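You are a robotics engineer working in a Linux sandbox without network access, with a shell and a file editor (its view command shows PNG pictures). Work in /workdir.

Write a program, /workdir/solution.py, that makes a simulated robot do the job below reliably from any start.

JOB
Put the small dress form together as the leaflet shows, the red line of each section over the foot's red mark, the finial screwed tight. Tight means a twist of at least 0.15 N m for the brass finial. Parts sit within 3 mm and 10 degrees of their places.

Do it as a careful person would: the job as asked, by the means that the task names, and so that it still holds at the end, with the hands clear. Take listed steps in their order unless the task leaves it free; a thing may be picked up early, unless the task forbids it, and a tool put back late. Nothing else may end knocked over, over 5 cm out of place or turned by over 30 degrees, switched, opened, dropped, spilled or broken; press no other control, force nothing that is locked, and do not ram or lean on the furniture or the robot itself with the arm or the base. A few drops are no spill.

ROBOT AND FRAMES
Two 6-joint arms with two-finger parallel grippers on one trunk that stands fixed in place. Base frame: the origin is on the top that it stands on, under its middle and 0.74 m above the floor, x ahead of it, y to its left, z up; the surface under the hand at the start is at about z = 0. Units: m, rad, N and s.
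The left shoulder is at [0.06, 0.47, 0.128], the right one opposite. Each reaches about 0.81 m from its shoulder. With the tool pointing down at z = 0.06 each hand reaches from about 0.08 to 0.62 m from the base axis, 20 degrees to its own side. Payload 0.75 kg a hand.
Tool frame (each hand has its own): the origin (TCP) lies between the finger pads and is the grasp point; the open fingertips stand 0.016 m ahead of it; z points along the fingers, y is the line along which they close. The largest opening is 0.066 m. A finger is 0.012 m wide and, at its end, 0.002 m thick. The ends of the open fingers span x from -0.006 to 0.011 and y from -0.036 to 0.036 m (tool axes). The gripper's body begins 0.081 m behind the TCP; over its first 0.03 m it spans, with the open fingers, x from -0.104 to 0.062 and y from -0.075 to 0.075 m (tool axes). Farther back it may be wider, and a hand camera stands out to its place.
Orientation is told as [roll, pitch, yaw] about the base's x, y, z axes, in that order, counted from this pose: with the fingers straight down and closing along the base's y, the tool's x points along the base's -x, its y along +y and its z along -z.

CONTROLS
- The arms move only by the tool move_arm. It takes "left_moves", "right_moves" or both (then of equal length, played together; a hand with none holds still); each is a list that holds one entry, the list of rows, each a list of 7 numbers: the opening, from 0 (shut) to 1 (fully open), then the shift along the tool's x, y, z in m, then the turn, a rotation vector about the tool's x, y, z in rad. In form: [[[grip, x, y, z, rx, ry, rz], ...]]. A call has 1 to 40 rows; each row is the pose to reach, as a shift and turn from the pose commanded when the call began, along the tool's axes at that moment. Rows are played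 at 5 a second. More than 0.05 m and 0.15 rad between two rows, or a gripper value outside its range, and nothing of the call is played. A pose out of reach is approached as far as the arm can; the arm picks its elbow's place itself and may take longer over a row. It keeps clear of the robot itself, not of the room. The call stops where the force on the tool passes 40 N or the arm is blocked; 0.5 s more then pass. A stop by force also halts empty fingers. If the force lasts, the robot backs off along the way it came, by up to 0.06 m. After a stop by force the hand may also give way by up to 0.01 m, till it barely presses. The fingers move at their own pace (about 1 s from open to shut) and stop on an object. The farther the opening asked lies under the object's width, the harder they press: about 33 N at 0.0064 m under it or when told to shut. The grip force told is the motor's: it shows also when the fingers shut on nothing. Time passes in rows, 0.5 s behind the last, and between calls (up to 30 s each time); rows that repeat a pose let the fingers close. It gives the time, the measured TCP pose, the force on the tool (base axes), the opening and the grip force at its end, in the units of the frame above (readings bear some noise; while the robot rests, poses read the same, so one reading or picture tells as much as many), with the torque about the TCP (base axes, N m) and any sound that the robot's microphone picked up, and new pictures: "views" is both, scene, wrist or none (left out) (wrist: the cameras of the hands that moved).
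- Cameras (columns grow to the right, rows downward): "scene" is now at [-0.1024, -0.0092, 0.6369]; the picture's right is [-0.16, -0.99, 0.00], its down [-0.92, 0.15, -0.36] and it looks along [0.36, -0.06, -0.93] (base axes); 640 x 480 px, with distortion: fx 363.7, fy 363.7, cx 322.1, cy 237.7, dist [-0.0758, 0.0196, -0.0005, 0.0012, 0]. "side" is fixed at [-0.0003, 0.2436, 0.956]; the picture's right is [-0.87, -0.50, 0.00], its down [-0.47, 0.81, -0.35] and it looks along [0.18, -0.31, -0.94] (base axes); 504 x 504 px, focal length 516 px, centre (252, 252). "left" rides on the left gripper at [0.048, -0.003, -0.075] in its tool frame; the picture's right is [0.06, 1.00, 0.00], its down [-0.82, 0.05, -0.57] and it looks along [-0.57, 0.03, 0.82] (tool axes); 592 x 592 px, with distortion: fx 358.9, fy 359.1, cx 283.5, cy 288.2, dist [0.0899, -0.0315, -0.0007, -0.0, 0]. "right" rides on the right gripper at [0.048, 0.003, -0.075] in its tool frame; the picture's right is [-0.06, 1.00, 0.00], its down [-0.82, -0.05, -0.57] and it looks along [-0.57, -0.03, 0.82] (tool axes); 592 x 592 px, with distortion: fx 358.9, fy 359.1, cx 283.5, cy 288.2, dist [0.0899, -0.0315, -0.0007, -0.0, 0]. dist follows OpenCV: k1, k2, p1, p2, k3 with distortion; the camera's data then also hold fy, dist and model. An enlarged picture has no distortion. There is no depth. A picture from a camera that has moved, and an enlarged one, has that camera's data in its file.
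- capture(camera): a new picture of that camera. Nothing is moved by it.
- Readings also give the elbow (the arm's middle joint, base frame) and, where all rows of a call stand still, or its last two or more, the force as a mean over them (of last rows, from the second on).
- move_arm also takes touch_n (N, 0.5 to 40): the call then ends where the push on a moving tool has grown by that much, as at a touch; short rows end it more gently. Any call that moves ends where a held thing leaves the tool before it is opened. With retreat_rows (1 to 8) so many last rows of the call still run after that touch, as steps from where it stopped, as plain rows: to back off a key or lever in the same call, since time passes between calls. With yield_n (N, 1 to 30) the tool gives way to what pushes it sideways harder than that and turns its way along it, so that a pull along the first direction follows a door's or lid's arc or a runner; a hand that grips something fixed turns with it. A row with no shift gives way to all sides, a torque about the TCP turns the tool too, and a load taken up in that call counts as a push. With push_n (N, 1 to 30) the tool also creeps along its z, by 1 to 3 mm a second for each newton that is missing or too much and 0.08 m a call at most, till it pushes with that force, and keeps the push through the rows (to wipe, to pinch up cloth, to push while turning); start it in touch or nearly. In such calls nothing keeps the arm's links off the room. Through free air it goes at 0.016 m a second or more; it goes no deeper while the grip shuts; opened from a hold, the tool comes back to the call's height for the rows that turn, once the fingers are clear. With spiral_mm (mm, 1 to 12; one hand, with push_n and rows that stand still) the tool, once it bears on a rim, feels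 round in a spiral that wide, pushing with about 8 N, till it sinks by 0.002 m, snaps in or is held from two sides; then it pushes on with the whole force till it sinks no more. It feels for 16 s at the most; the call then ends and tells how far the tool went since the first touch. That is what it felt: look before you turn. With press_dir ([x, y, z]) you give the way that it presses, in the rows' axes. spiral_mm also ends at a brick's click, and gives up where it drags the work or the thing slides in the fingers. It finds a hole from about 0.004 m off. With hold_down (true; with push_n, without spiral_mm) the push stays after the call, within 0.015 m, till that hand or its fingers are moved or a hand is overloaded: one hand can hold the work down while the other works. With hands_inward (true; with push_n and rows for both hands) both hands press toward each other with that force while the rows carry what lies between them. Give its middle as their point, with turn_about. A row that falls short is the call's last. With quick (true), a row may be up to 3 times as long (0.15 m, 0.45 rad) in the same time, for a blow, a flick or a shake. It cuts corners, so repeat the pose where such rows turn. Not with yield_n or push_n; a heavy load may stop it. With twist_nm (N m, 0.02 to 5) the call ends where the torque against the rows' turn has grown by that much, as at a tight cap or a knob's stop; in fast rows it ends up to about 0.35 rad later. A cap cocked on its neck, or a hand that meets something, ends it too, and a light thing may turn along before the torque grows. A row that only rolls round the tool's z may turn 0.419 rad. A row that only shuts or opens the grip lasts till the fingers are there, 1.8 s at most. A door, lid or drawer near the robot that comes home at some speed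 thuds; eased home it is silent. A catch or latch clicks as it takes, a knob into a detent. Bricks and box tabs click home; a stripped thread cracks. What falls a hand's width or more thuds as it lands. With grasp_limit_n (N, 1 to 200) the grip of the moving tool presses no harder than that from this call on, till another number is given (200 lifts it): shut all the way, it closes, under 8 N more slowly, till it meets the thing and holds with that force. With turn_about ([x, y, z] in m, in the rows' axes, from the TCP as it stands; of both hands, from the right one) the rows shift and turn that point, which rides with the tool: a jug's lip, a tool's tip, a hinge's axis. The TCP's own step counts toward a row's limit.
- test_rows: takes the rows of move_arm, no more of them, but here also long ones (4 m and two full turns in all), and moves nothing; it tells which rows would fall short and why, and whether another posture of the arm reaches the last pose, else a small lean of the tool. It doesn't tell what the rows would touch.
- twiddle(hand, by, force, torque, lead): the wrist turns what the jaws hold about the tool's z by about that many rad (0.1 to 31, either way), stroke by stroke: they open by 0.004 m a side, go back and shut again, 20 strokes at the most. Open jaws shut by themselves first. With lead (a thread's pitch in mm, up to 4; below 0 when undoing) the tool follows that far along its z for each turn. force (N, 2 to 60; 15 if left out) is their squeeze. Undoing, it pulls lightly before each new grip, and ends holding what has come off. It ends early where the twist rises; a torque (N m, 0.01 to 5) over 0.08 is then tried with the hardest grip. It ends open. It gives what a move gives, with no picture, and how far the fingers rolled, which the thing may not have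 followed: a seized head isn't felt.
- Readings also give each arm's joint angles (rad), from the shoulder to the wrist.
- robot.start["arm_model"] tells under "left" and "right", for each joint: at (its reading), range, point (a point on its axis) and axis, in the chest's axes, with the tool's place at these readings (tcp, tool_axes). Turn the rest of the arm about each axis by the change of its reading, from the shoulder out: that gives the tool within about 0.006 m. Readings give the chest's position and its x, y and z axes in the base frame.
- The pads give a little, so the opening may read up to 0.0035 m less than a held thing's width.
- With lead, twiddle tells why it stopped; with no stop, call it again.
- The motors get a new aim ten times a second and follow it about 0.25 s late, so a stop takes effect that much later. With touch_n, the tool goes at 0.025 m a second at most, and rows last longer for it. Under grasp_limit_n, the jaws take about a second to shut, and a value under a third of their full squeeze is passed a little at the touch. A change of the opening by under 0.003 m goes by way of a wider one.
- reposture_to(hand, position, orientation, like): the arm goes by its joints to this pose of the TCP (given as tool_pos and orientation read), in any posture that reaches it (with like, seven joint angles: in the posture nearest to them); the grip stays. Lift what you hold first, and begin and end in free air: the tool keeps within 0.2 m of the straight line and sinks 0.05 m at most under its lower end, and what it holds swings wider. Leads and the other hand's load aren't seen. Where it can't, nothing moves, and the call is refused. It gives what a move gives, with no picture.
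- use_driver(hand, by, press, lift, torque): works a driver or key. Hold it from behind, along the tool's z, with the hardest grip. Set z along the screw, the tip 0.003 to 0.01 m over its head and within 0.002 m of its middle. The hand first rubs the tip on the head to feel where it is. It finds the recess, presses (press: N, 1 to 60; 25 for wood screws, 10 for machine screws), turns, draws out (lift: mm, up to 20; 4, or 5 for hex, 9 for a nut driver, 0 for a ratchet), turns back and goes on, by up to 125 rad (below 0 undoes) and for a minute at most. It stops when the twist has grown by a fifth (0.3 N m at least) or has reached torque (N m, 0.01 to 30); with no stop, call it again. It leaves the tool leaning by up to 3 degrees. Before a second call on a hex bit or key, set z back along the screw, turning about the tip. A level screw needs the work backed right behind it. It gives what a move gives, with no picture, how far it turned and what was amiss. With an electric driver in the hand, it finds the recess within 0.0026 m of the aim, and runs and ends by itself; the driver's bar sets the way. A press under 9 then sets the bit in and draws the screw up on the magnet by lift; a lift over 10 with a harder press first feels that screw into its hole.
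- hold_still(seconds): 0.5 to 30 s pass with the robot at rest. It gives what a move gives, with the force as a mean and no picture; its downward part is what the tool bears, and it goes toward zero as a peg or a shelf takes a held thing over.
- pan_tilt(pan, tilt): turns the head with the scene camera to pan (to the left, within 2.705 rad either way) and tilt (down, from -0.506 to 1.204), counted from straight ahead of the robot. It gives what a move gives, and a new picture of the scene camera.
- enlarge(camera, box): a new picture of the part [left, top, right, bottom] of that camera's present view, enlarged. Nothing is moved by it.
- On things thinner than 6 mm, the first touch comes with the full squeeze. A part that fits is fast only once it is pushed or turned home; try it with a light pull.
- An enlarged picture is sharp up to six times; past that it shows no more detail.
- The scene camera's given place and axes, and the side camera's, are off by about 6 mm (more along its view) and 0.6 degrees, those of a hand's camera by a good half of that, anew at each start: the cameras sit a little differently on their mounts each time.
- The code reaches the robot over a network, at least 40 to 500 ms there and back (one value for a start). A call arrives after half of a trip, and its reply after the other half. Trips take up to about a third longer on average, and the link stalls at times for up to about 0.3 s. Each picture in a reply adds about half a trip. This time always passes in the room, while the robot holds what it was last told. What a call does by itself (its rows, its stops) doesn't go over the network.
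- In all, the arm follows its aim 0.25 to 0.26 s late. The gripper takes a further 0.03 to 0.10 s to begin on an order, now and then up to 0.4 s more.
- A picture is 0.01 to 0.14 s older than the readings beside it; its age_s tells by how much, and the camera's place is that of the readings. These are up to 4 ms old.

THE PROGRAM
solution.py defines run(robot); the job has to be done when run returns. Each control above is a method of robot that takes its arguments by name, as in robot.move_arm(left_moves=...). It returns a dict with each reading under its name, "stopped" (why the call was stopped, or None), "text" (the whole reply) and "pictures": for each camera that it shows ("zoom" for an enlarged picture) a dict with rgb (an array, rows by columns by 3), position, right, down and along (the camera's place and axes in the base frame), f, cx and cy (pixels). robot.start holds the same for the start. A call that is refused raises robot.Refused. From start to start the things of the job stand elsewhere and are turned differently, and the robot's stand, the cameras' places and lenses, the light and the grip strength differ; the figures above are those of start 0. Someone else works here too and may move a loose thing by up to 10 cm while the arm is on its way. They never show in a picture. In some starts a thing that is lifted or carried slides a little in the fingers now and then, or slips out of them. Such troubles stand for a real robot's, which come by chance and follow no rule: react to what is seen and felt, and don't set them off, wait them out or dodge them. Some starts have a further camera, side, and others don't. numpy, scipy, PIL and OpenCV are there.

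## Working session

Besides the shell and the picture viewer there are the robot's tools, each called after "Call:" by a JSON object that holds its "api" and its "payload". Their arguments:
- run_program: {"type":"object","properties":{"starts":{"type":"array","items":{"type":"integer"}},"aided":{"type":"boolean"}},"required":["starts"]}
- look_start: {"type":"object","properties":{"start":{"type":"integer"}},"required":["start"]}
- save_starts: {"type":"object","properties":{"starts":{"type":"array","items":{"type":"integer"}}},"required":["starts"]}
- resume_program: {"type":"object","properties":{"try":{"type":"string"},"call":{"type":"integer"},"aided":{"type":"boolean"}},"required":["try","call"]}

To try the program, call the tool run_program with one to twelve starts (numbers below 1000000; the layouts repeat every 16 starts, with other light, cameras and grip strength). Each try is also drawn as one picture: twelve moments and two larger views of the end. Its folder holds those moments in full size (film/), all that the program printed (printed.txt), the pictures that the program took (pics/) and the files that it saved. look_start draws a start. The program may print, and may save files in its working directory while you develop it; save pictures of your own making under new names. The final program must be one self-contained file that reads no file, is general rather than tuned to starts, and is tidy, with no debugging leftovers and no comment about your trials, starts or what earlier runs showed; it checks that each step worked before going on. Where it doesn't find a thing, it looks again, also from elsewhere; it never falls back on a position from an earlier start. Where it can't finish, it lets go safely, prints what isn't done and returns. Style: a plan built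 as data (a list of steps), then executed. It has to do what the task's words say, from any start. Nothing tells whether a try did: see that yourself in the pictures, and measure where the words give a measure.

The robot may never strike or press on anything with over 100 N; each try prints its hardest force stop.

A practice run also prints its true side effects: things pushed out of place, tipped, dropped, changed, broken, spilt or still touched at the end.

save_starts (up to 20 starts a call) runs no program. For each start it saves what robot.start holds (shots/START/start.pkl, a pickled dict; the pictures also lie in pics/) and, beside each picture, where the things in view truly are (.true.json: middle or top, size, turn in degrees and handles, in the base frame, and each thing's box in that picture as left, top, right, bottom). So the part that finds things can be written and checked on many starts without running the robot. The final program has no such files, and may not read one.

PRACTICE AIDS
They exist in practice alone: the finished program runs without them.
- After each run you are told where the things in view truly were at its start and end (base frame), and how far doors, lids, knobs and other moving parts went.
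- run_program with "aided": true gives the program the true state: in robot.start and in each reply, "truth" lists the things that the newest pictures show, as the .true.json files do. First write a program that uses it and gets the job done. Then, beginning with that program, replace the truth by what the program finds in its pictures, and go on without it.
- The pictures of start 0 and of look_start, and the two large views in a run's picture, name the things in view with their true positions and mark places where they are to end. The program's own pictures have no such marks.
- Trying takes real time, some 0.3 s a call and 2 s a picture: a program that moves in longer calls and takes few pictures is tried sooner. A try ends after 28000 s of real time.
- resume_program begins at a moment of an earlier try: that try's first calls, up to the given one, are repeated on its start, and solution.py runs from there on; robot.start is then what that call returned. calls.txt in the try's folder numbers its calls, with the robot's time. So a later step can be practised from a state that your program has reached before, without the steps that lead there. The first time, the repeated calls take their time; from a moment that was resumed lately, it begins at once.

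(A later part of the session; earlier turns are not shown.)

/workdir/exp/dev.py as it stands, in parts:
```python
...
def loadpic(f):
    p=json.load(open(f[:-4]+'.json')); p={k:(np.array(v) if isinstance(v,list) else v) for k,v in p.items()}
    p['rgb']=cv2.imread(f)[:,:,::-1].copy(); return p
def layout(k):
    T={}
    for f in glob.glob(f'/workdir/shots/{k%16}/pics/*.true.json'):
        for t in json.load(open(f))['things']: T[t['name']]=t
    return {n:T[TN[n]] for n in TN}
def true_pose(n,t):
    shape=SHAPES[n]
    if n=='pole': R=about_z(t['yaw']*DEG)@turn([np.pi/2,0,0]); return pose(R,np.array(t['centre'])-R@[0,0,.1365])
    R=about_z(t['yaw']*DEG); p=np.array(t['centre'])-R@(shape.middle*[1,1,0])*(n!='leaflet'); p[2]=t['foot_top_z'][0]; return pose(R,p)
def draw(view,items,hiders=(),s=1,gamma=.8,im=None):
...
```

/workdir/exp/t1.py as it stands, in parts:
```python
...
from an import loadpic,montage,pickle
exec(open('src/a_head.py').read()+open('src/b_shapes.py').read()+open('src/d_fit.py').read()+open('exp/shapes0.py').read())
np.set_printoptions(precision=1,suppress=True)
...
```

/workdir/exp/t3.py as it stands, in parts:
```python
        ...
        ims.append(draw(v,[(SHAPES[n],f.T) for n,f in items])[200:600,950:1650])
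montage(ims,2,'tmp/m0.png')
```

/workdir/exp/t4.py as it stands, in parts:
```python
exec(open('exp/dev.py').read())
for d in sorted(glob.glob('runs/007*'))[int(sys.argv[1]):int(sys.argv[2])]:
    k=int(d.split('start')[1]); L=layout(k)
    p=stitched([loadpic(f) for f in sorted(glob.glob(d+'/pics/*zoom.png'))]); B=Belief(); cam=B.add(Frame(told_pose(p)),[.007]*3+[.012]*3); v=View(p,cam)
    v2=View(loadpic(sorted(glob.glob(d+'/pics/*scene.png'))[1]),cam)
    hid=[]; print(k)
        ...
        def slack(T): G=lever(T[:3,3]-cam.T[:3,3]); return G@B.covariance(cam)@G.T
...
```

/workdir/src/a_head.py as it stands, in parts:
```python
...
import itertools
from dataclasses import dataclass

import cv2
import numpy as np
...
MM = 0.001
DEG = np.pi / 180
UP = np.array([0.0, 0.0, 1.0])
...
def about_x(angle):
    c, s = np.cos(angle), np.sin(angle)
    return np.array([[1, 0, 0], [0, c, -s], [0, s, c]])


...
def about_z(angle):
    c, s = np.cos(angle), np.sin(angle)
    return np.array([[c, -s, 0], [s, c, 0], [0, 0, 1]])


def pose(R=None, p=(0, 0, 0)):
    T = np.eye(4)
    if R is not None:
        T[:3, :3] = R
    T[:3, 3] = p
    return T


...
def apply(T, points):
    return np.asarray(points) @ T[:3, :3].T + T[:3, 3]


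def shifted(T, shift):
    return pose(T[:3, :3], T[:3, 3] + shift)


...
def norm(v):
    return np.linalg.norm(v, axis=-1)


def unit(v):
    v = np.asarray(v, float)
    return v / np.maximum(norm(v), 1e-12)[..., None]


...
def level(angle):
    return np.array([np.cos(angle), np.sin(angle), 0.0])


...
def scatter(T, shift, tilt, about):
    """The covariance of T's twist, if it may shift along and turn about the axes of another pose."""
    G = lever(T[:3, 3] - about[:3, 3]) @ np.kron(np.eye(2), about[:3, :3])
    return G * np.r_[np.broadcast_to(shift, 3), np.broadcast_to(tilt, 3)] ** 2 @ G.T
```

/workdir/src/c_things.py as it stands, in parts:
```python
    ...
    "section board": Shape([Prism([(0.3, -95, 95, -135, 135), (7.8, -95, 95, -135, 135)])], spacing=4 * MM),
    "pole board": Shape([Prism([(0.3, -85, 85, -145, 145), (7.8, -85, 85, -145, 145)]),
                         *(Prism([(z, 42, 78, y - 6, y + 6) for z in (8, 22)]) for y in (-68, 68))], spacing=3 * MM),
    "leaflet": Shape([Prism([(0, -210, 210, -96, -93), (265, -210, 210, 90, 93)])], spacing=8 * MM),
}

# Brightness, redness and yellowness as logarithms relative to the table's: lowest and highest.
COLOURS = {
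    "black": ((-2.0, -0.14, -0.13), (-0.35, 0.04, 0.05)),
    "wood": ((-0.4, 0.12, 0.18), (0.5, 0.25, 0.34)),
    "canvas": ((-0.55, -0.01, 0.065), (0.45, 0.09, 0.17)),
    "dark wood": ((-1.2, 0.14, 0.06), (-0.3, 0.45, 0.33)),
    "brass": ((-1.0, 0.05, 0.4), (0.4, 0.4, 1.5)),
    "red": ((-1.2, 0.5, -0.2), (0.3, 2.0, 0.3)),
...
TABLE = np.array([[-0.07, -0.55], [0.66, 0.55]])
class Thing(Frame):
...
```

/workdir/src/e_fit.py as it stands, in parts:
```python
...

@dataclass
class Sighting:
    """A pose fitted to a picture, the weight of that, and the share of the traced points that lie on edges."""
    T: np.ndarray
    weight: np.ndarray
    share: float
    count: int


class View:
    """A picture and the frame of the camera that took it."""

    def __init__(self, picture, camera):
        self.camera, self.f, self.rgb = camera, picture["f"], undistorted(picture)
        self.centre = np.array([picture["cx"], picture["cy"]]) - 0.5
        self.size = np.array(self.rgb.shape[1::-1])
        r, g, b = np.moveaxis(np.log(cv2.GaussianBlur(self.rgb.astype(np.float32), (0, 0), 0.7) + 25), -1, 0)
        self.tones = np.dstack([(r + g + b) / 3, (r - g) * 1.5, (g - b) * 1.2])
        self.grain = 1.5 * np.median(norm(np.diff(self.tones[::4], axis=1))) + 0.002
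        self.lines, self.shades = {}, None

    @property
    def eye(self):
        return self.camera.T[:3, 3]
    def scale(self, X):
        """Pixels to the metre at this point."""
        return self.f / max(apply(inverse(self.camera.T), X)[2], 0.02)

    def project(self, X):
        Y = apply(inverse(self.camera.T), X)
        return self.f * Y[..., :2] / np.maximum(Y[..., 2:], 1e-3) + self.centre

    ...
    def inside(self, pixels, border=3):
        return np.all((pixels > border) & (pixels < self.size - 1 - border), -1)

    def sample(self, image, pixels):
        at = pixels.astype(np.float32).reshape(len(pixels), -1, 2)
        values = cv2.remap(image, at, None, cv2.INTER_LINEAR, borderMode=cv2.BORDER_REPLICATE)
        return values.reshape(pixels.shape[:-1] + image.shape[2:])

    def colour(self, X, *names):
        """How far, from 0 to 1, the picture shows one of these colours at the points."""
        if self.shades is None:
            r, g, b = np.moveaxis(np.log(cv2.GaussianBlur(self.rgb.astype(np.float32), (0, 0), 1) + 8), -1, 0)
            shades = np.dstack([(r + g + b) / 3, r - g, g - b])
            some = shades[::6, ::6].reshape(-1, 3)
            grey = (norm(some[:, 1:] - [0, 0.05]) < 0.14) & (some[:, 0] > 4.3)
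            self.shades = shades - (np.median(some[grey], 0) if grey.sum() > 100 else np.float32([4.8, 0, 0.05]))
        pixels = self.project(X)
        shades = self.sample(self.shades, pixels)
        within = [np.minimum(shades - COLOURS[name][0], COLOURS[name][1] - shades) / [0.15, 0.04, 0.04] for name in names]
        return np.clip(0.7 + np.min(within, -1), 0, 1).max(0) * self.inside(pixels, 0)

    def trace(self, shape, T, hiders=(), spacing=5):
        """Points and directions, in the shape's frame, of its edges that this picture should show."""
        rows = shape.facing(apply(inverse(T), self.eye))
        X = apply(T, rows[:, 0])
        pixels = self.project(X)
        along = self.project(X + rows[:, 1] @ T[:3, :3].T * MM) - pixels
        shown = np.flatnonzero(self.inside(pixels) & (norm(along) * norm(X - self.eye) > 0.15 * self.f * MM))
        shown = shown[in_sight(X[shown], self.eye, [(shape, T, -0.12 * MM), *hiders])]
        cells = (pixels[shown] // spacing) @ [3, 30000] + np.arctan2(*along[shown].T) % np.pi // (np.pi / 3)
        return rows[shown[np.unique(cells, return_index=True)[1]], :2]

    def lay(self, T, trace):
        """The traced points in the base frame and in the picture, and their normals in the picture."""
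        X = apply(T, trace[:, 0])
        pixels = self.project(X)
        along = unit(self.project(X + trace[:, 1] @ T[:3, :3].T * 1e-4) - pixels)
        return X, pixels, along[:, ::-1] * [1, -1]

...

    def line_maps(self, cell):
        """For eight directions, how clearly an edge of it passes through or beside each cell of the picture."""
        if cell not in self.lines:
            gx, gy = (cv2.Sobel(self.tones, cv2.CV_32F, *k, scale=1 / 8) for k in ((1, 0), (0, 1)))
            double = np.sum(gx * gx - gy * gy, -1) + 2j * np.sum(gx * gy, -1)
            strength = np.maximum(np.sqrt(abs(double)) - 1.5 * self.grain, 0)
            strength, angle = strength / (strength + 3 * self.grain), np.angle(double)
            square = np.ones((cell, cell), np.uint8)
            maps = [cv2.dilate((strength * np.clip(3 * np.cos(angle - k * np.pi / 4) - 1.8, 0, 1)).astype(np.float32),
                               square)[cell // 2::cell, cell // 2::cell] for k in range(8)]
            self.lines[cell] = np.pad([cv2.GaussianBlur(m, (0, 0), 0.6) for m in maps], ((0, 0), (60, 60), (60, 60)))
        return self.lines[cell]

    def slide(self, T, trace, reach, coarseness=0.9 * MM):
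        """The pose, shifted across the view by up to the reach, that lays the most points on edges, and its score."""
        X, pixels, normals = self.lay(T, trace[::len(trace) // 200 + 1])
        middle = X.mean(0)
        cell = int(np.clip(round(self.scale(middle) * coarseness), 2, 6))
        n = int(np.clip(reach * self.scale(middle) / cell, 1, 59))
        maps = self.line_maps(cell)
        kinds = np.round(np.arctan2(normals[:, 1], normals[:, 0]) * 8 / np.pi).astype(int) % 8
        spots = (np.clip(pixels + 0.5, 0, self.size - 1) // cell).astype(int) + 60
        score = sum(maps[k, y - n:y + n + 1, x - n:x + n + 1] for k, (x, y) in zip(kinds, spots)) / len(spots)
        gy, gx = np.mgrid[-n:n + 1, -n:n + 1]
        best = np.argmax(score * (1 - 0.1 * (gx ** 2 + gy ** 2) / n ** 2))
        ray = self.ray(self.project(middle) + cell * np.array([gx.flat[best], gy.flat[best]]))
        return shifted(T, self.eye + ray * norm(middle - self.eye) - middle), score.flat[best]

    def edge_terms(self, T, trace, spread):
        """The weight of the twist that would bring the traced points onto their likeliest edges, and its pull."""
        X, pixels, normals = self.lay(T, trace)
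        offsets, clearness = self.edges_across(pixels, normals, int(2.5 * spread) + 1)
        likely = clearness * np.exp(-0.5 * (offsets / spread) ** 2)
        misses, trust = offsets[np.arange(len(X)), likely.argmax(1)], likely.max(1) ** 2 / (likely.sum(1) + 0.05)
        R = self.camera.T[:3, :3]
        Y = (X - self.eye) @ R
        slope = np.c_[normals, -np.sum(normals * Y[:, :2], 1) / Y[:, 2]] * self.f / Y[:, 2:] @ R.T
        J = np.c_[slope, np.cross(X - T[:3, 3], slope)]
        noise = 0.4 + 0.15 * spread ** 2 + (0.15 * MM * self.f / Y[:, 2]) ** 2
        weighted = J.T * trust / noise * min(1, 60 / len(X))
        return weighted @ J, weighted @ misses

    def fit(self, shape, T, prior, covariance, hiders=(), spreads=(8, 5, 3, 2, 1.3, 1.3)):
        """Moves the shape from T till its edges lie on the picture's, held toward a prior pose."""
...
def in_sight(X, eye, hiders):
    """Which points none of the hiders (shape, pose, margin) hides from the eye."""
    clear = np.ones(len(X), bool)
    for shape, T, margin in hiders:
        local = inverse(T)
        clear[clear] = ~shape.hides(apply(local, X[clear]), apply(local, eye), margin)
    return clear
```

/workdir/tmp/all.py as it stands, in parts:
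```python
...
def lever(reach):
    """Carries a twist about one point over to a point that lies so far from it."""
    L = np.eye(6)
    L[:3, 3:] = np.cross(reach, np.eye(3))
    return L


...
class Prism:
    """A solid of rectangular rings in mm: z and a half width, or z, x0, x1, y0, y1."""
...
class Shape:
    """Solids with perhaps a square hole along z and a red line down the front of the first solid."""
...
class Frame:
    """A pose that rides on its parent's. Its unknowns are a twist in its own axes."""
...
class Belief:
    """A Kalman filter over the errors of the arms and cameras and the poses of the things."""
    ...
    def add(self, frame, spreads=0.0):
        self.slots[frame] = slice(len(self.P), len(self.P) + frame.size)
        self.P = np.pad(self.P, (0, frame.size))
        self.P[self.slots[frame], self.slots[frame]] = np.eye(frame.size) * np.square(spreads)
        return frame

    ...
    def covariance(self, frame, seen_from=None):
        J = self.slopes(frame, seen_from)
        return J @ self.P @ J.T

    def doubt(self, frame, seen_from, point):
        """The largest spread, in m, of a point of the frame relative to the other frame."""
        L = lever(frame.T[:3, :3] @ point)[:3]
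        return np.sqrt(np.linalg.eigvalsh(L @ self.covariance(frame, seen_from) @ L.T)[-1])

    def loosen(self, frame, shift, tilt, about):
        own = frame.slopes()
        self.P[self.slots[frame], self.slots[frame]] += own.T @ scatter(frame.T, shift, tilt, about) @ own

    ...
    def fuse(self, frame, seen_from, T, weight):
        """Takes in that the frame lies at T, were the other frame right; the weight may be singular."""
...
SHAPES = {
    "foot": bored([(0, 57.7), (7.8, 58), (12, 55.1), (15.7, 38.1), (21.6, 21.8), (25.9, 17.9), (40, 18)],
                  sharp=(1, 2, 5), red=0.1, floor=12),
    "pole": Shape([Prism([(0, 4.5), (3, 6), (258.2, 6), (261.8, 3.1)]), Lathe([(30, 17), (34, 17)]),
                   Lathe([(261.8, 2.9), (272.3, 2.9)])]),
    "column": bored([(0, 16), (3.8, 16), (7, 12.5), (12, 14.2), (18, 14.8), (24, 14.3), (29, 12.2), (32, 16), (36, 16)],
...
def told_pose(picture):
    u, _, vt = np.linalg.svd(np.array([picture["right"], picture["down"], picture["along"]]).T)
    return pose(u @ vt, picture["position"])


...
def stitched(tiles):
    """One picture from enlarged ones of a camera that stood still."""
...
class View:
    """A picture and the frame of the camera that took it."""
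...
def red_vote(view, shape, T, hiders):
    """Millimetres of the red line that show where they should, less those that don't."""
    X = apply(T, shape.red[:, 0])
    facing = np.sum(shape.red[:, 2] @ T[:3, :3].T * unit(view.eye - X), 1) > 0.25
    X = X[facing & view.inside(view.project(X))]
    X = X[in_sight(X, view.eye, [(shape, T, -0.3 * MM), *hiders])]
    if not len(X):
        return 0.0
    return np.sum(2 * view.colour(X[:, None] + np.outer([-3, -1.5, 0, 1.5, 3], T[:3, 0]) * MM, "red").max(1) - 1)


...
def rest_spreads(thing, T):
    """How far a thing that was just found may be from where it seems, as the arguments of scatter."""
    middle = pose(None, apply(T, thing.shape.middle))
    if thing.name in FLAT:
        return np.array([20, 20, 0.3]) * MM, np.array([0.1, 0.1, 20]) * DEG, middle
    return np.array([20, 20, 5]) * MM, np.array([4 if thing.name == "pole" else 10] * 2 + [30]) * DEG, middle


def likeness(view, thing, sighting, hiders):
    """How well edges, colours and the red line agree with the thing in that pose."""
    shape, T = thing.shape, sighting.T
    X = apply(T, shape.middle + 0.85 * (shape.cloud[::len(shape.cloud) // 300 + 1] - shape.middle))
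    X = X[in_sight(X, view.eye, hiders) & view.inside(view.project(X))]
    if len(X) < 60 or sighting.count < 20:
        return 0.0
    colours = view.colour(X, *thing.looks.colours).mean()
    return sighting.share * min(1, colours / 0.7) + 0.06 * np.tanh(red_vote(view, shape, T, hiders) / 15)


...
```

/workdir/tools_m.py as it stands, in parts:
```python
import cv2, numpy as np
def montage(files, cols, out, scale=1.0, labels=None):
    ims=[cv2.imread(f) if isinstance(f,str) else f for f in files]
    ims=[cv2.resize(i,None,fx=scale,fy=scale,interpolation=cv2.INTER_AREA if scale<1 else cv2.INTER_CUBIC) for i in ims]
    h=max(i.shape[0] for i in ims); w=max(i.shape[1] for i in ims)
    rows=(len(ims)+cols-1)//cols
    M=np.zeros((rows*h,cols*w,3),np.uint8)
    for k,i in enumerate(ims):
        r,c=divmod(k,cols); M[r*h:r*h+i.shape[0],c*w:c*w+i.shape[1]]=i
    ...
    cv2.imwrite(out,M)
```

```bash
cd /workdir && export LC_ALL=C OMP_NUM_THREADS=1 && python - <<'E'
s=open('src/c_things.py').read()
a=s.index('    "pole board": Shape('); b=s.index('    "leaflet": Shape')
s=s[:a]+'''    "pole board": Shape([Prism([(0.3, -85, 85, -145, 145), (7.8, -85, 85, -145, 145)])], spacing=4 * MM),
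'''+s[b:]
s=s.replace('''spacing=8 * MM),
}
''','''spacing=8 * MM),
}
RESTS = Shape([Prism([(z + end, -20, 20, -20, -6) for end in (-6, 6)]) for z in (78.5, 214.5)])  # in the pole's frame
''')
s=s.replace('"brass": ((-1.0, 0.05, 0.4)','"brass": ((-1.0, 0.11, 0.4)')
a=s.index('@dataclass\nclass Looks'); b=s.index('TABLE =')
s=s[:a]+'''@dataclass
class Looks:
    """The colour that marks a thing and all that it shows, the tilts it can rest in and its turns to try (degrees)."""
    mark: str
    colours: tuple
    tilts: tuple
    turns: range


BOARD = Looks("wood", ("wood", "canvas"), (0,), range(0, 180, 2))
SECTION = Looks("canvas", ("canvas", "wood", "red", "black"), (0, 90, -90, 180), range(0, 360, 18))
TURNED_WOOD = Looks("dark wood", ("dark wood", "black"), (0, 90), range(0, 180, 18))
LOOKS = {
    "foot": Looks("black", ("black", "red"), (0,), range(0, 360, 10)),
    "pole": Looks("brass", ("steel", "brass"), (90,), range(0, 360, 2)),
    "bust": SECTION, "hip": SECTION, "waist": SECTION, "column": TURNED_WOOD, "plate": TURNED_WOOD,
    "finial": Looks("brass", ("brass",), (0, 76, 139), range(0, 360, 24)),
    "neck": Looks("canvas", ("canvas", "wood", "black"), (0, 90), range(0, 180, 18)),
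    "section board": BOARD, "pole board": BOARD,
    "leaflet": Looks("paper", ("paper",), (0,), range(-150, -30, 3)),
}
FLAT = ("foot", "section board", "pole board", "leaflet")
'''+s[b:]
open('src/c_things.py','w').write(s)

s=open('src/e_fit.py').read()
a=s.index('    def colour(self'); b=s.index('    def trace(self')
s=s[:a]+'''    @cached_property
    def shades(self):
        r, g, b = np.moveaxis(np.log(cv2.GaussianBlur(self.rgb.astype(np.float32), (0, 0), 1) + 8), -1, 0)
        shades = np.dstack([(r + g + b) / 3, r - g, g - b])
        some = shades[::6, ::6].reshape(-1, 3)
        grey = (norm(some[:, 1:] - [0, 0.05]) < 0.14) & (some[:, 0] > 4.3)
        return shades - (np.median(some[grey], 0) if grey.sum() > 100 else np.float32([4.8, 0, 0.05]))

    def colour(self, pixels, *names):
        """How far, from 0 to 1, the picture shows one of these colours there."""
        shades = self.sample(self.shades, pixels)
        within = [np.minimum(shades - COLOURS[name][0], COLOURS[name][1] - shades) / [0.15, 0.04, 0.04] for name in names]
        return np.clip(0.7 + np.min(within, -1), 0, 1).max(0) * self.inside(pixels, 0)

'''+s[b:]
s=s.replace("self.lines, self.shades = {}, None","self.maps = {}")
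a=s.index('    def line_maps(self'); b=s.index('    def edge_terms(self')
s=s[:a]+'''    def line_maps(self, cell):
        """For eight directions, how clearly an edge of it passes through or beside each cell of the picture."""
        if cell not in self.maps:
            gx, gy = (cv2.Sobel(self.tones, cv2.CV_32F, *k, scale=1 / 8) for k in ((1, 0), (0, 1)))
            double = np.sum(gx * gx - gy * gy, -1) + 2j * np.sum(gx * gy, -1)
            strength = np.maximum(np.sqrt(abs(double)) - 1.5 * self.grain, 0)
            strength, angle = strength / (strength + 3 * self.grain), np.angle(double)
            square = np.ones((cell, cell), np.uint8)
            maps = [cv2.dilate((strength * np.clip(3 * np.cos(angle - k * np.pi / 4) - 1.8, 0, 1)).astype(np.float32),
                               square)[cell // 2::cell, cell // 2::cell] for k in range(8)]
            self.maps[cell] = [np.pad(cv2.GaussianBlur(m, (0, 0), 0.6), 60) for m in maps]
        return self.maps[cell]

    def colour_map(self, cell, names):
        if (cell, names) not in self.maps:
            pixels = np.dstack(np.meshgrid(*(np.arange(cell // 2, size, cell) for size in self.size)))
            self.maps[cell, names] = np.pad(self.colour(pixels, *names).astype(np.float32), 60)
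        return self.maps[cell, names]

    def slide(self, T, trace, reach, coarseness=0.9 * MM, patches=()):
        """The pose, shifted across the view by up to the reach, that lays the most points on edges, and its score.

        Patches of pixels, colours and a weight add to the score where they come to lie on those colours.
        """
        X, pixels, normals = self.lay(T, trace[::len(trace) // 200 + 1])
        middle = X.mean(0)
        cell = int(np.clip(round(self.scale(middle) * coarseness), 2, 6))
        n = int(np.clip(reach * self.scale(middle) / cell, 1, 59))

        def gathered(maps, pixels):
            spots = (np.clip(pixels + 0.5, 0, self.size - 1) // cell).astype(int) + 60
            return sum(m[y - n:y + n + 1, x - n:x + n + 1] for m, (x, y) in zip(maps, spots)) / len(spots)

        kinds = np.round(np.arctan2(normals[:, 1], normals[:, 0]) * 8 / np.pi).astype(int) % 8
        score = gathered([self.line_maps(cell)[k] for k in kinds], pixels)
        for patch, names, weight in patches:
            score += weight * gathered(itertools.repeat(self.colour_map(cell, names)), patch)
        gy, gx = np.mgrid[-n:n + 1, -n:n + 1]
        best = np.argmax(score * (1 - 0.1 * (gx ** 2 + gy ** 2) / n ** 2))
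        ray = self.ray(self.project(middle) + cell * np.array([gx.flat[best], gy.flat[best]]))
        return shifted(T, self.eye + ray * norm(middle - self.eye) - middle), score.flat[best]

'''+s[b:]
open('src/e_fit.py','w').write(s)
s=open('src/a_head.py').read().replace("from dataclasses import dataclass\n","from dataclasses import dataclass\nfrom functools import cached_property\n")
open('src/a_head.py','w').write(s)
E
cat > src/f_find.py <<'E'


# ---------------------------------------------------------------- finding things

HALF_TURN = pose(about_z(np.pi))


def red_vote(view, shape, T, hiders):
    """Millimetres of the red line that show where they should, less those that don't."""
    X = apply(T, shape.red[:, 0])
    facing = np.sum(shape.red[:, 2] @ T[:3, :3].T * unit(view.eye - X), 1) > 0.25
    X = X[facing & view.inside(view.project(X))]
    X = X[in_sight(X, view.eye, [(shape, T, -0.3 * MM), *hiders])]
    if not len(X):
        return 0.0
    across = X[:, None] + np.outer([-3, -1.5, 0, 1.5, 3], T[:3, 0]) * MM
    return np.sum(2 * view.colour(view.project(across), "red").max(1) - 1)


def mark_of(thing, tilt):
    """What gives the thing away at this tilt: a colour or the hole, its place on the thing and its radius."""
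    if thing.looks.mark == "canvas" and tilt in (0, 180):
        return "hole", UP * thing.shape.height * (tilt == 0), 6 * MM
    box = thing.shape.solids[1].box if thing.name == "pole" else thing.shape.box
    return thing.looks.mark, box.mean(0), np.sort(box[1] - box[0])[1] / 2


def seeds(view, mark, radius, height, hiders, count=5):
    """Places at this height where the mark gathers at about its size."""
    step = max(2 * MM, radius / 20)
    grid = np.stack(np.meshgrid(*(np.arange(a, b, step) for a, b in TABLE.T), [height]), -1)[:, :, 0]
    pixels = view.project(grid)

    def blur(values, size):
        return cv2.GaussianBlur(values.astype(np.float32), (0, 0), size / step)

    if mark == "hole":
        light, wood = blur(view.sample(view.shades, pixels)[..., 0], MM), blur(view.colour(pixels, "wood"), MM)
        ring = [np.round(level(a)[:2] * 11 * MM / step).astype(int) for a in np.arange(12) * np.pi / 6]
        light_around, wood_around = (np.array([np.roll(m, k, (0, 1)) for k in ring]) for m in (light, wood))
        gathered = (light_around.mean(0) - 0.5 * light_around.std(0) - blur(light, 3 * MM) - 0.15) * wood_around.mean(0)
    else:
        marked = view.colour(pixels, mark)
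        gathered = blur(marked, 0.55 * radius) - blur(marked, 1.3 * radius)
    peaks = (gathered == cv2.dilate(gathered, np.ones([int(2 * radius / step) | 1] * 2, np.uint8))) & (gathered > 0.03)
    places = grid[peaks][np.argsort(-gathered[peaks])]
    return places[in_sight(places - (places - view.eye) * -0.05, view.eye, hiders) | (radius > 0.05)][:count]


def rest_spreads(thing, T):
    """How far a thing that was just found may be from where it seems, as the arguments of scatter."""
    middle = pose(None, apply(T, thing.shape.middle))
    if thing.name in FLAT:
        return np.array([20, 20, 0.3]) * MM, np.array([0.1, 0.1, 20]) * DEG, middle
    return np.array([20, 20, 5]) * MM, np.array([4 if thing.name == "pole" else 10] * 2 + [30]) * DEG, middle


def patches(view, thing, T):
    """Pixels just inside the thing's outline, which should show its colours, and just outside, which shouldn't."""
    shape = thing.shape
    cloud = shape.solids[0].corners.reshape(-1, 3) if thing.name == "pole" else shape.cloud[::len(shape.cloud) // 500 + 1]
    hull = cv2.convexHull(view.project(apply(T, cloud)).astype(np.float32))[:, 0]
    loop = np.vstack([hull, hull[:1]])
    run = np.r_[0, np.cumsum(norm(np.diff(loop, axis=0)))]
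    rim = np.stack([np.interp(np.arange(40) * run[-1] / 40, run, loop[:, k]) for k in (0, 1)], 1)
    outward = unit(np.roll(rim, -1, 0) - np.roll(rim, 1, 0))[:, ::-1] * [1, -1]
    aside = outward * view.scale(T[:3, 3]) * (3 * MM + 0.02 * np.ptp(shape.box, axis=0)[0])
    return [(rim - aside, thing.looks.colours, 0.5), (rim + aside, (thing.looks.mark,), -0.5)]


def likeness(view, thing, sighting, hiders):
    """How well edges, colours and the red line agree with the thing in that pose."""
    if sighting.count < 20:
        return 0.0
    within, without = (view.colour(patch[view.inside(patch) | ~view.inside(patch).any()], *names).mean()
                       for patch, names, _ in patches(view, thing, sighting.T))
    return (sighting.share * min(1, (within - without) / 0.6)
            + 0.06 * np.tanh(red_vote(view, thing.shape, sighting.T, hiders) / 15))


def candidates(view, thing, hiders, slack):
    """Likeness and pose of the thing wherever it may be, the best first. Slack is what the camera's error adds."""
    shape, results = thing.shape, []
    for tilt in thing.looks.tilts:
        mark, spot, radius = mark_of(thing, tilt)
        tipped = about_x(tilt * DEG)
        height = spot @ tipped[2] - (shape.cloud @ tipped[2]).min() + (0 if thing.name in FLAT else 5 * MM)
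        for place in seeds(view, mark, radius, height, hiders):
            tried = []
            for yaw in thing.looks.turns:
                R = about_z(yaw * DEG) @ tipped
                T = pose(R, place - R @ spot)
                trace = view.trace(shape, T, spacing=4)
                if len(trace) > 20:
                    tried.append(view.slide(T, trace, 4 * MM + 0.5 * radius, 2 * MM + radius / 50, patches(view, thing, T)))
            for T, score in sorted(tried, key=lambda t: -t[1])[:3]:
                if score > 0.4:
                    sighting = view.fit(shape, T, T, scatter(T, *rest_spreads(thing, T)) + slack(T), hiders,
                                        (8, 5, 3, 2, 1.3, 1.3))
                    results.append((likeness(view, thing, sighting, hiders) - 0.04 * (tilt != 0), sighting.T))
    return sorted(results, key=lambda r: -r[0])
E
sed -i 's/places - (places - view.eye) \* -0.05/places + 0.03 * (places - view.eye)/' src/f_find.py
python exp/t4.py 0 3 > tmp/o1.txt & python exp/t4.py 3 6 > tmp/o2.txt; wait; cat tmp/o1.txt tmp/o2.txt | cut -c1-95
```

```text
13
  foot          2.2s 0.87 e13 t0 y0 | 0.04 e134 t0 y-132 
  pole          5.1s 0.40 e197 t91 y-99 | 0.38 e198 t88 y-100 | 0.32 e140 t89 y169 | 0.17 e370 
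  bust          3.6s 0.91 e12 t0 y0 | 0.84 e17 t2 y-178 | 0.60 e193 t177 y12 | 0.55 e257 t178 y
  hip           2.5s 0.95 e12 t0 y0 | 0.87 e13 t1 y178 | 0.61 e214 t3 y77 | 0.43 e214 t7 y-99 
  waist         2.7s 0.93 e11 t12 y0 | 0.71 e11 t166 y-179 | 0.68 e10 t12 y-179 | 0.64 e12 t165
  column        0.9s 0.86 e12 t0 y88 | 0.34 e524 t10 y63 | 0.30 e12 t95 y31 | 0.15 e525 t102 y-
  plate         0.7s 0.85 e13 t0 y-1 | 0.39 e14 t83 y-113 | 0.39 e18 t113 y58 | 0.30 e15 t100 y
  finial        1.9s 0.67 e11 t1 y-20 | 0.60 e8 t55 y99 | 0.48 e11 t158 y-34 | 0.25 e526 t15 y1
  neck          1.0s 0.88 e13 t0 y-179 | 0.35 e312 t80 y-121 | 0.33 e324 t58 y-172 | 0.31 e311 
  section board 0.6s 0.91 e12 t0 y179 | 0.34 e497 t0 y-170 
  pole board    0.6s 0.62 e20 t0 y179 | 0.36 e461 t0 y169 | 0.35 e433 t0 y79 | 0.21 e465 t0 y16
  leaflet       0.4s 0.27 e64 t0 y0 | 0.19 e69 t0 y-2 
21
  foot          2.2s 0.87 e5 t0 y0 | 0.05 e149 t0 y-112 
  pole          5.2s 0.37 e169 t91 y-83 | 0.34 e178 t87 y-85 | 0.22 e240 t90 y86 | 0.07 e424 t8
  bust          4.1s 0.95 e5 t88 y0 | 0.86 e5 t88 y-179 | 0.55 e125 t179 y90 | 0.52 e125 t179 y
  hip           2.7s 0.92 e5 t0 y0 | 0.89 e7 t1 y-179 | 0.53 e233 t9 y-17 | 0.48 e4 t166 y170 
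  waist         2.9s 0.93 e5 t0 y0 | 0.79 e5 t176 y-179 | 0.75 e6 t177 y0 | 0.75 e5 t2 y-179 
  column        1.1s 0.81 e4 t0 y90 | 0.45 e588 t10 y-107 | 0.36 e580 t1 y72 | 0.25 e4 t81 y173
  plate         0.7s 0.84 e4 t1 y0 | 0.43 e2 t100 y81 | 0.38 e2 t81 y-83 | 0.14 e690 t83 y-77 
  finial        1.6s 0.80 e5 t0 y95 | 0.75 e6 t2 y-81 | 0.65 e7 t139 y19 | 0.55 e5 t58 y-96 
  neck          0.9s 0.79 e6 t0 y0 | 0.43 e291 t76 y-95 | 0.43 e288 t103 y85 | 0.42 e253 t83 y7
  section board 0.9s 0.74 e5 t0 y-179 | 0.25 e469 t0 y178 | 0.00 e441 t0 y-158 | -0.01 e427 t0 
  pole board    1.2s 0.46 e471 t0 y-177 | 0.37 e55 t0 y-179 | 0.27 e486 t0 y-173 | 0.17 e82 t0 
  leaflet       0.3s 0.57 e27 t0 y1 | 0.30 e31 t0 y3 
41
  foot          1.7s 0.84 e17 t0 y0 | 0.04 e179 t0 y-101 
  pole          4.5s 0.35 e248 t89 y1 | 0.31 e182 t90 y-178 | 0.31 e214 t91 y91 | 0.20 e410 t88
  bust          3.4s 0.94 e15 t0 y0 | 0.77 e21 t2 y-179 | 0.56 e166 t177 y159 | 0.52 e166 t173 
  hip           2.3s 0.94 e15 t0 y0 | 0.72 e17 t2 y179 | 0.55 e12 t162 y173 | 0.47 e129 t5 y-15
  waist         2.0s 0.91 e15 t11 y0 | 0.76 e15 t12 y179 | 0.68 e17 t168 y0 | 0.58 e16 t175 y17
  column        1.1s 0.77 e13 t1 y88 | 0.28 e179 t2 y-5 | 0.21 e12 t88 y128 | 0.16 e178 t105 y9
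  plate         1.0s 0.80 e12 t1 y-90 | 0.41 e1 t99 y-71 | 0.29 e312 t121 y178 | 0.26 e455 t83 
  finial        1.2s 0.86 e14 t138 y72 | 0.64 e12 t73 y107 | 0.62 e12 t14 y-136 | 0.33 e365 t9 
  neck          1.2s 0.84 e12 t1 y0 | 0.39 e352 t100 y-157 | 0.35 e12 t92 y-92 | 0.34 e346 t90 
  section board 0.9s 0.66 e13 t0 y-179 | 0.30 e474 t0 y-178 | 0.21 e473 t0 y-178 
  pole board    1.0s 0.86 e16 t0 y179 | 0.36 e458 t0 y178 | 0.04 e465 t0 y-175 
  leaflet       0.5s 0.33 e72 t0 y0 | 0.22 e93 t0 y0 
59
  foot          1.6s 0.86 e4 t0 y0 | 0.03 e184 t0 y1 | -0.01 e413 t0 y-11 
  pole          4.0s 0.37 e219 t88 y-90 | 0.15 e361 t90 y-23 | 0.12 e473 t90 y-55 | 0.12 e474 t
  bust          2.7s 0.91 e4 t0 y0 | 0.59 e232 t177 y-64 | 0.56 e237 t175 y112 | 0.55 e1 t3 y17
  hip           2.8s 0.93 e4 t0 y0 | 0.87 e4 t1 y-179 | 0.61 e325 t12 y150 | 0.59 e325 t6 y-30 
  waist         2.9s 0.88 e3 t0 y0 | 0.78 e4 t177 y0 | 0.74 e3 t3 y-179 | 0.73 e4 t176 y179 
  column        0.9s 0.65 e9 t10 y-86 | 0.42 e489 t1 y-55 | 0.22 e488 t100 y-3 | 0.18 e10 t78 y
  plate         1.0s 0.84 e5 t0 y-89 | 0.48 e8 t104 y-31 | 0.36 e4 t92 y-21 | 0.32 e6 t90 y-46 
  finial        1.9s 0.78 e4 t1 y76 | 0.63 e4 t136 y62 | 0.61 e4 t45 y-115 | 0.48 e6 t159 y114 
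  neck          1.3s 0.85 e5 t0 y-90 | 0.42 e13 t89 y-79 | 0.28 e182 t78 y32 | 0.27 e17 t104 y-
  section board 1.5s 0.75 e6 t1 y-179 | 0.64 e4 t1 y179 | 0.36 e49 t0 y-179 | 0.22 e469 t0 y-17
  pole board    1.6s 0.79 e3 t0 y-179 | 0.31 e459 t0 y178 | 0.18 e519 t0 y-91 | 0.16 e520 t0 y8
  leaflet       0.7s 0.26 e90 t0 y0 | 0.19 e42 t0 y0 
78
  foot          2.5s 0.87 e15 t0 y0 | 0.06 e234 t0 y-105 | 0.05 e309 t0 y140 
  pole          4.8s 0.34 e252 t89 y1 | 0.31 e187 t89 y-178 | 0.11 e271 t90 y94 | 0.11 e501 t90
  bust          3.9s 0.98 e15 t0 y0 | 0.68 e21 t4 y-175 | 0.59 e108 t177 y43 | 0.59 e142 t177 y
  hip           3.0s 0.94 e15 t0 y0 | 0.86 e16 t1 y179 | 0.52 e224 t9 y162 | 0.51 e226 t9 y172 
  waist         3.0s 0.91 e13 t0 y0 | 0.66 e15 t176 y-179 | 0.60 e12 t1 y-179 | 0.55 e17 t178 y
  column        1.1s 0.86 e13 t0 y179 | 0.51 e524 t28 y143 | 0.29 e14 t94 y131 | 0.21 e510 t77 
  plate         0.7s 0.80 e16 t18 y-179 | 0.45 e13 t82 y-159 | 0.38 e8 t117 y1 | 0.14 e136 t75 
  finial        1.3s 0.93 e13 t3 y3 | 0.52 e13 t138 y-124 | 0.52 e13 t159 y-93 | 0.49 e14 t66 y
  neck          0.9s 0.85 e12 t0 y179 | 0.63 e286 t85 y134 | 0.43 e11 t89 y-165 | 0.39 e131 t81
  section board 0.6s 0.62 e13 t0 y179 | 0.14 e461 t0 y-179 
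  pole board    1.2s 0.70 e15 t0 y179 | 0.37 e21 t0 y179 | 0.27 e60 t0 y179 | 0.24 e459 t0 y179
  leaflet       0.5s 0.40 e14 t0 y0 | 0.13 e61 t0 y-1 
83
  foot          2.1s 0.85 e10 t0 y0 | 0.04 e152 t0 y-16 
  pole          4.2s 0.32 e208 t89 y6 | 0.27 e138 t89 y-173 | 0.16 e356 t88 y-70 | 0.14 e343 t9
  bust          2.5s 0.92 e10 t0 y0 | 0.67 e7 t2 y-179 | 0.57 e106 t174 y-156 | 0.50 e495 t98 y
  hip           2.2s 0.89 e11 t6 y1 | 0.69 e10 t7 y-177 | 0.49 e453 t88 y-166 | 0.46 e334 t8 y-
  waist         2.7s 0.84 e8 t0 y0 | 0.66 e9 t176 y-179 | 0.47 e6 t1 y-177 | 0.41 e7 t177 y2 
  column        0.9s 0.75 e8 t1 y0 | 0.72 e475 t29 y28 | 0.25 e8 t87 y25 | 0.16 e467 t79 y27 
  plate         0.6s 0.86 e9 t1 y90 | 0.44 e7 t105 y86 | 0.19 e587 t21 y26 | 0.06 e614 t79 y-38
  finial        1.1s 0.77 e10 t0 y-165 | 0.64 e10 t155 y-36 | 0.60 e13 t70 y101 | 0.60 e10 t136
  neck          0.8s 0.80 e10 t0 y0 | 0.47 e274 t99 y-153 | 0.42 e253 t77 y-134 | 0.37 e180 t93
  section board 0.8s 0.56 e8 t1 y-179 | 0.28 e506 t0 y169 
  pole board    0.9s 0.76 e11 t0 y179 | 0.15 e526 t0 y-169 | 0.11 e509 t0 y-170 
  leaflet       0.5s 0.07 e74 t0 y7 
```

```bash
cd /workdir && export LC_ALL=C OMP_NUM_THREADS=1 && python - <<'E'
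s=open('src/f_find.py').read()
s=s.replace("gathered = blur(marked, 0.55 * radius) - blur(marked, 1.3 * radius)","gathered = blur(marked, 0.55 * radius) - 2 * blur(marked, 2 * radius)")
s=s.replace("results.append((likeness(view, thing, sighting, hiders) - 0.04 * (tilt != 0), sighting.T))","""odd = 0.04 * (tilt != 0) + 0.5 * (np.arccos(np.clip(sighting.T[2, 2], -1, 1)) - abs(tilt) * DEG) ** 2
                    results.append((likeness(view, thing, sighting, hiders) - odd, sighting.T))""")
open('src/f_find.py','w').write(s)
s=open('src/c_things.py').read()
s=s.replace('"column": TURNED_WOOD, "plate": TURNED_WOOD','"plate": TURNED_WOOD, "column": TURNED_WOOD')
open('src/c_things.py','w').write(s)
E
cat > exp/t5.py <<'E'
exec(open('exp/dev.py').read())
ims=[]
for d in sorted(glob.glob('runs/007*')):
    k=int(d.split('start')[1]); L=layout(k)
    p=stitched([loadpic(f) for f in sorted(glob.glob(d+'/pics/*zoom.png'))]); B=Belief(); cam=B.add(Frame(told_pose(p)),[.007]*3+[.012]*3); v=View(p,cam)
    v2=View(loadpic(sorted(glob.glob(d+'/pics/*scene.png'))[1]),cam)
    t=B.add(Thing('pole'))
    def slack(T): G=lever(T[:3,3]-cam.T[:3,3]); return G@B.covariance(cam)@G.T
    c=candidates(v,t,[],slack); print(k,[(round(float(s),2),round(norm(apply(T,t.shape.middle)-L['pole']['centre'])*1000)) for s,T in c[:6]])
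    t=B.add(Thing('leaflet')); c=candidates(v2,t,[],slack); T=true_pose('leaflet',L['leaflet'])
    im=draw(v2,[(t.shape,T)]); m=v2.colour_map(1,('paper',))[60:-60,60:-60]; im[...,0]=m*255
    s=v2.fit(t.shape,T,T,scatter(T,*rest_spreads(t,T))*1e-6+slack(T)); print('  ',s.share,[v2.colour(p,*n).mean() for p,n,w in patches(v2,t,s.T)],v2.sample(v2.shades,v2.project(apply(T,[[-.19,-.08,.02],[.19,-.08,.02],[.19,.05,.2]]))).round(2).tolist())
    ims.append(draw(v2,[(t.shape,c[0][1])],im=im)[:260,180:580])
montage(ims,3,'tmp/m0.png',1.25)
E
python exp/t5.py
```

```text
13 [(0.74, 14), (0.74, 14), (0.74, 14), (0.56, 245), (0.3, 367), (0.27, 388)]
   0.5398772954940796 [np.float64(0.659145875076453), np.float64(0.0)] [[0.3799999952316284, 0.0, -0.0], [0.4300000071525574, 0.009999999776482582, -0.0], [0.15000000596046448, 0.05000000074505806, 0.07000000029802322]]
21 [(0.62, 7), (0.62, 7), (0.62, 623), (0.6, 625), (0.26, 639), (0.25, 639)]
   0.7476635575294495 [np.float64(0.583874766031901), np.float64(0.0)] [[0.4699999988079071, 0.009999999776482582, -0.03999999910593033], [0.3100000023841858, 0.009999999776482582, 0.009999999776482582], [0.5, 0.009999999776482582, -0.03999999910593033]]
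41 [(0.78, 16), (0.77, 16), (0.77, 16), (0.58, 193), (0.57, 192), (0.42, 160)]
   0.5541401505470276 [np.float64(0.643723627626896), np.float64(0.022277422348658225)] [[0.47999998927116394, -0.0, -0.009999999776482582], [0.44999998807907104, 0.0, -0.009999999776482582], [0.5799999833106995, 0.009999999776482582, -0.029999999329447746]]
59 [(0.71, 6), (0.7, 6), (0.7, 6), (0.15, 359), (0.14, 361), (0.13, 359)]
   0.5647313594818115 [np.float64(0.6223313017003239), np.float64(0.013476273516813912)] [[0.41999998688697815, 0.009999999776482582, -0.03999999910593033], [0.4000000059604645, 0.009999999776482582, -0.029999999329447746], [0.41999998688697815, 0.009999999776482582, -0.03999999910593033]]
78 [(0.73, 14), (0.73, 14), (0.62, 571), (0.5, 552), (0.22, 9), (0.1, 949)]
   0.5177304744720459 [np.float64(0.45997996681680287), np.float64(0.03601488163073856)] [[0.4300000071525574, 0.009999999776482582, -0.009999999776482582], [0.46000000834465027, -0.009999999776482582, -0.019999999552965164], [0.5199999809265137, -0.019999999552965164, -0.09000000357627869]]
83 [(0.66, 11), (0.66, 11), (0.65, 11), (0.65, 574), (0.64, 548), (0.17, 353)]
   0.5429211258888245 [np.float64(0.6561313531423608), np.float64(0.038600271443525944)] [[0.49000000953674316, 0.0, -0.029999999329447746], [0.2800000011920929, 0.019999999552965164, 0.0], [0.5199999809265137, 0.0, -0.03999999910593033]]
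```

View /workdir/tmp/m0.png

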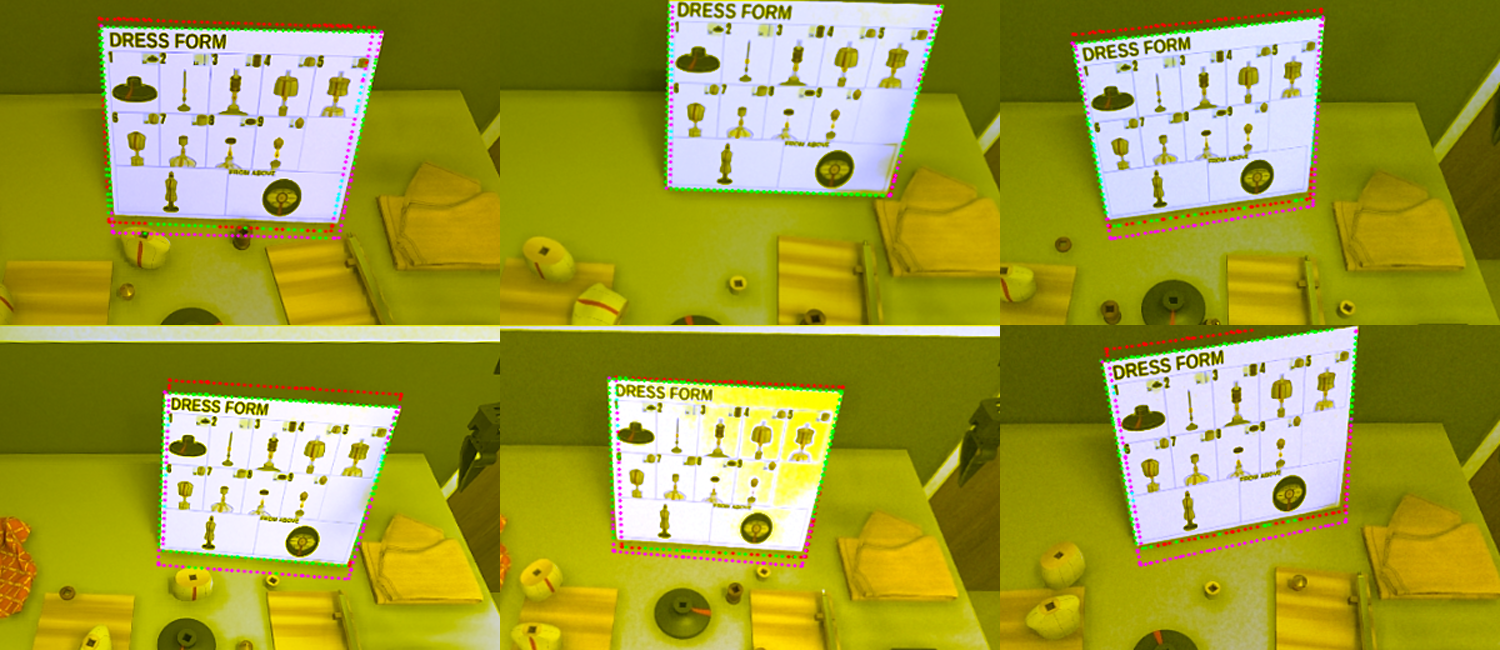

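```bash
cd /workdir && export LC_ALL=C OMP_NUM_THREADS=1 && cat > exp/t5.py <<'E'
exec(open('exp/dev.py').read())
data=[]
for d in sorted(glob.glob('runs/007*')):
    k=int(d.split('start')[1]); L=layout(k)
    p=stitched([loadpic(f) for f in sorted(glob.glob(d+'/pics/*zoom.png'))]); B=Belief(); cam=B.add(Frame(told_pose(p)),[.007]*3+[.012]*3); v=View(p,cam)
    for n in ['foot','section board','pole board','pole','hip','waist','bust','column','neck','plate','finial']:
        if L[n]['tilt'] and n!='pole': continue
        f=B.add(Frame(true_pose(n,L[n]))); B.loosen(f,[.001,.001,.0004],[.002,.002,.01],pose(None,L[n]['centre']))
        C=B.covariance(f,cam); T,sc=v.slide(f.T,v.trace(SHAPES[n],f.T),3*B.doubt(f,cam,np.zeros(3))); s=v.fit(SHAPES[n],T,f.T,C)
        B.fuse(f,cam,s.T,s.weight)
    data.append((View(loadpic(sorted(glob.glob(d+'/pics/*scene.png'))[1]),cam),true_pose('leaflet',L['leaflet'])))
    print(v.sample(v.shades,v.project(np.array([[-.04,y,0] for y in (-.3,-.15,.15,.25)]))).round(2).tolist()[1:3])
res=[]
for y0 in (-98,-95,-92,-89):
  for y1 in range(36,80,4):
    for w in (208,210):
        S=Shape([Prism([(0,-w,w,y0,y0+1),(265,-w,w,y1,y1+1)])],spacing=.05); sc=[]
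        for v,T in data: s=v.fit(S,T,T,scatter(T,.0007,.004,T),spreads=(2,1.3)); sc.append(s.share)
        res.append((np.mean(sc),y0,y1,w))
print(sorted(res)[::-1][:6])
E
python exp/t5.py
```

```text
[[0.36000001430511475, 0.07999999821186066, 0.44999998807907104], [0.07999999821186066, 0.07999999821186066, 0.4399999976158142]]
[[0.3400000035762787, 0.05999999865889549, 0.44999998807907104], [0.10999999940395355, 0.09000000357627869, 0.47999998927116394]]
[[0.3499999940395355, 0.07000000029802322, 0.46000000834465027], [0.05999999865889549, 0.07999999821186066, 0.4300000071525574]]
[[0.3199999928474426, 0.07000000029802322, 0.41999998688697815], [0.07000000029802322, 0.09000000357627869, 0.49000000953674316]]
[[0.3499999940395355, 0.05999999865889549, 0.46000000834465027], [0.11999999731779099, 0.10000000149011612, 0.44999998807907104]]
[[0.3400000035762787, 0.05000000074505806, 0.46000000834465027], [-0.09000000357627869, 0.07999999821186066, 0.4099999964237213]]
[(np.float64(0.9423489272594452), -95, 52, 210), (np.float64(0.8890547255674998), -98, 48, 210), (np.float64(0.8771665990352631), -95, 56, 210), (np.float64(0.8739867607752482), -92, 52, 210), (np.float64(0.8730711241563162), -98, 52, 210), (np.float64(0.8328607181708018), -92, 56, 210)]
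```

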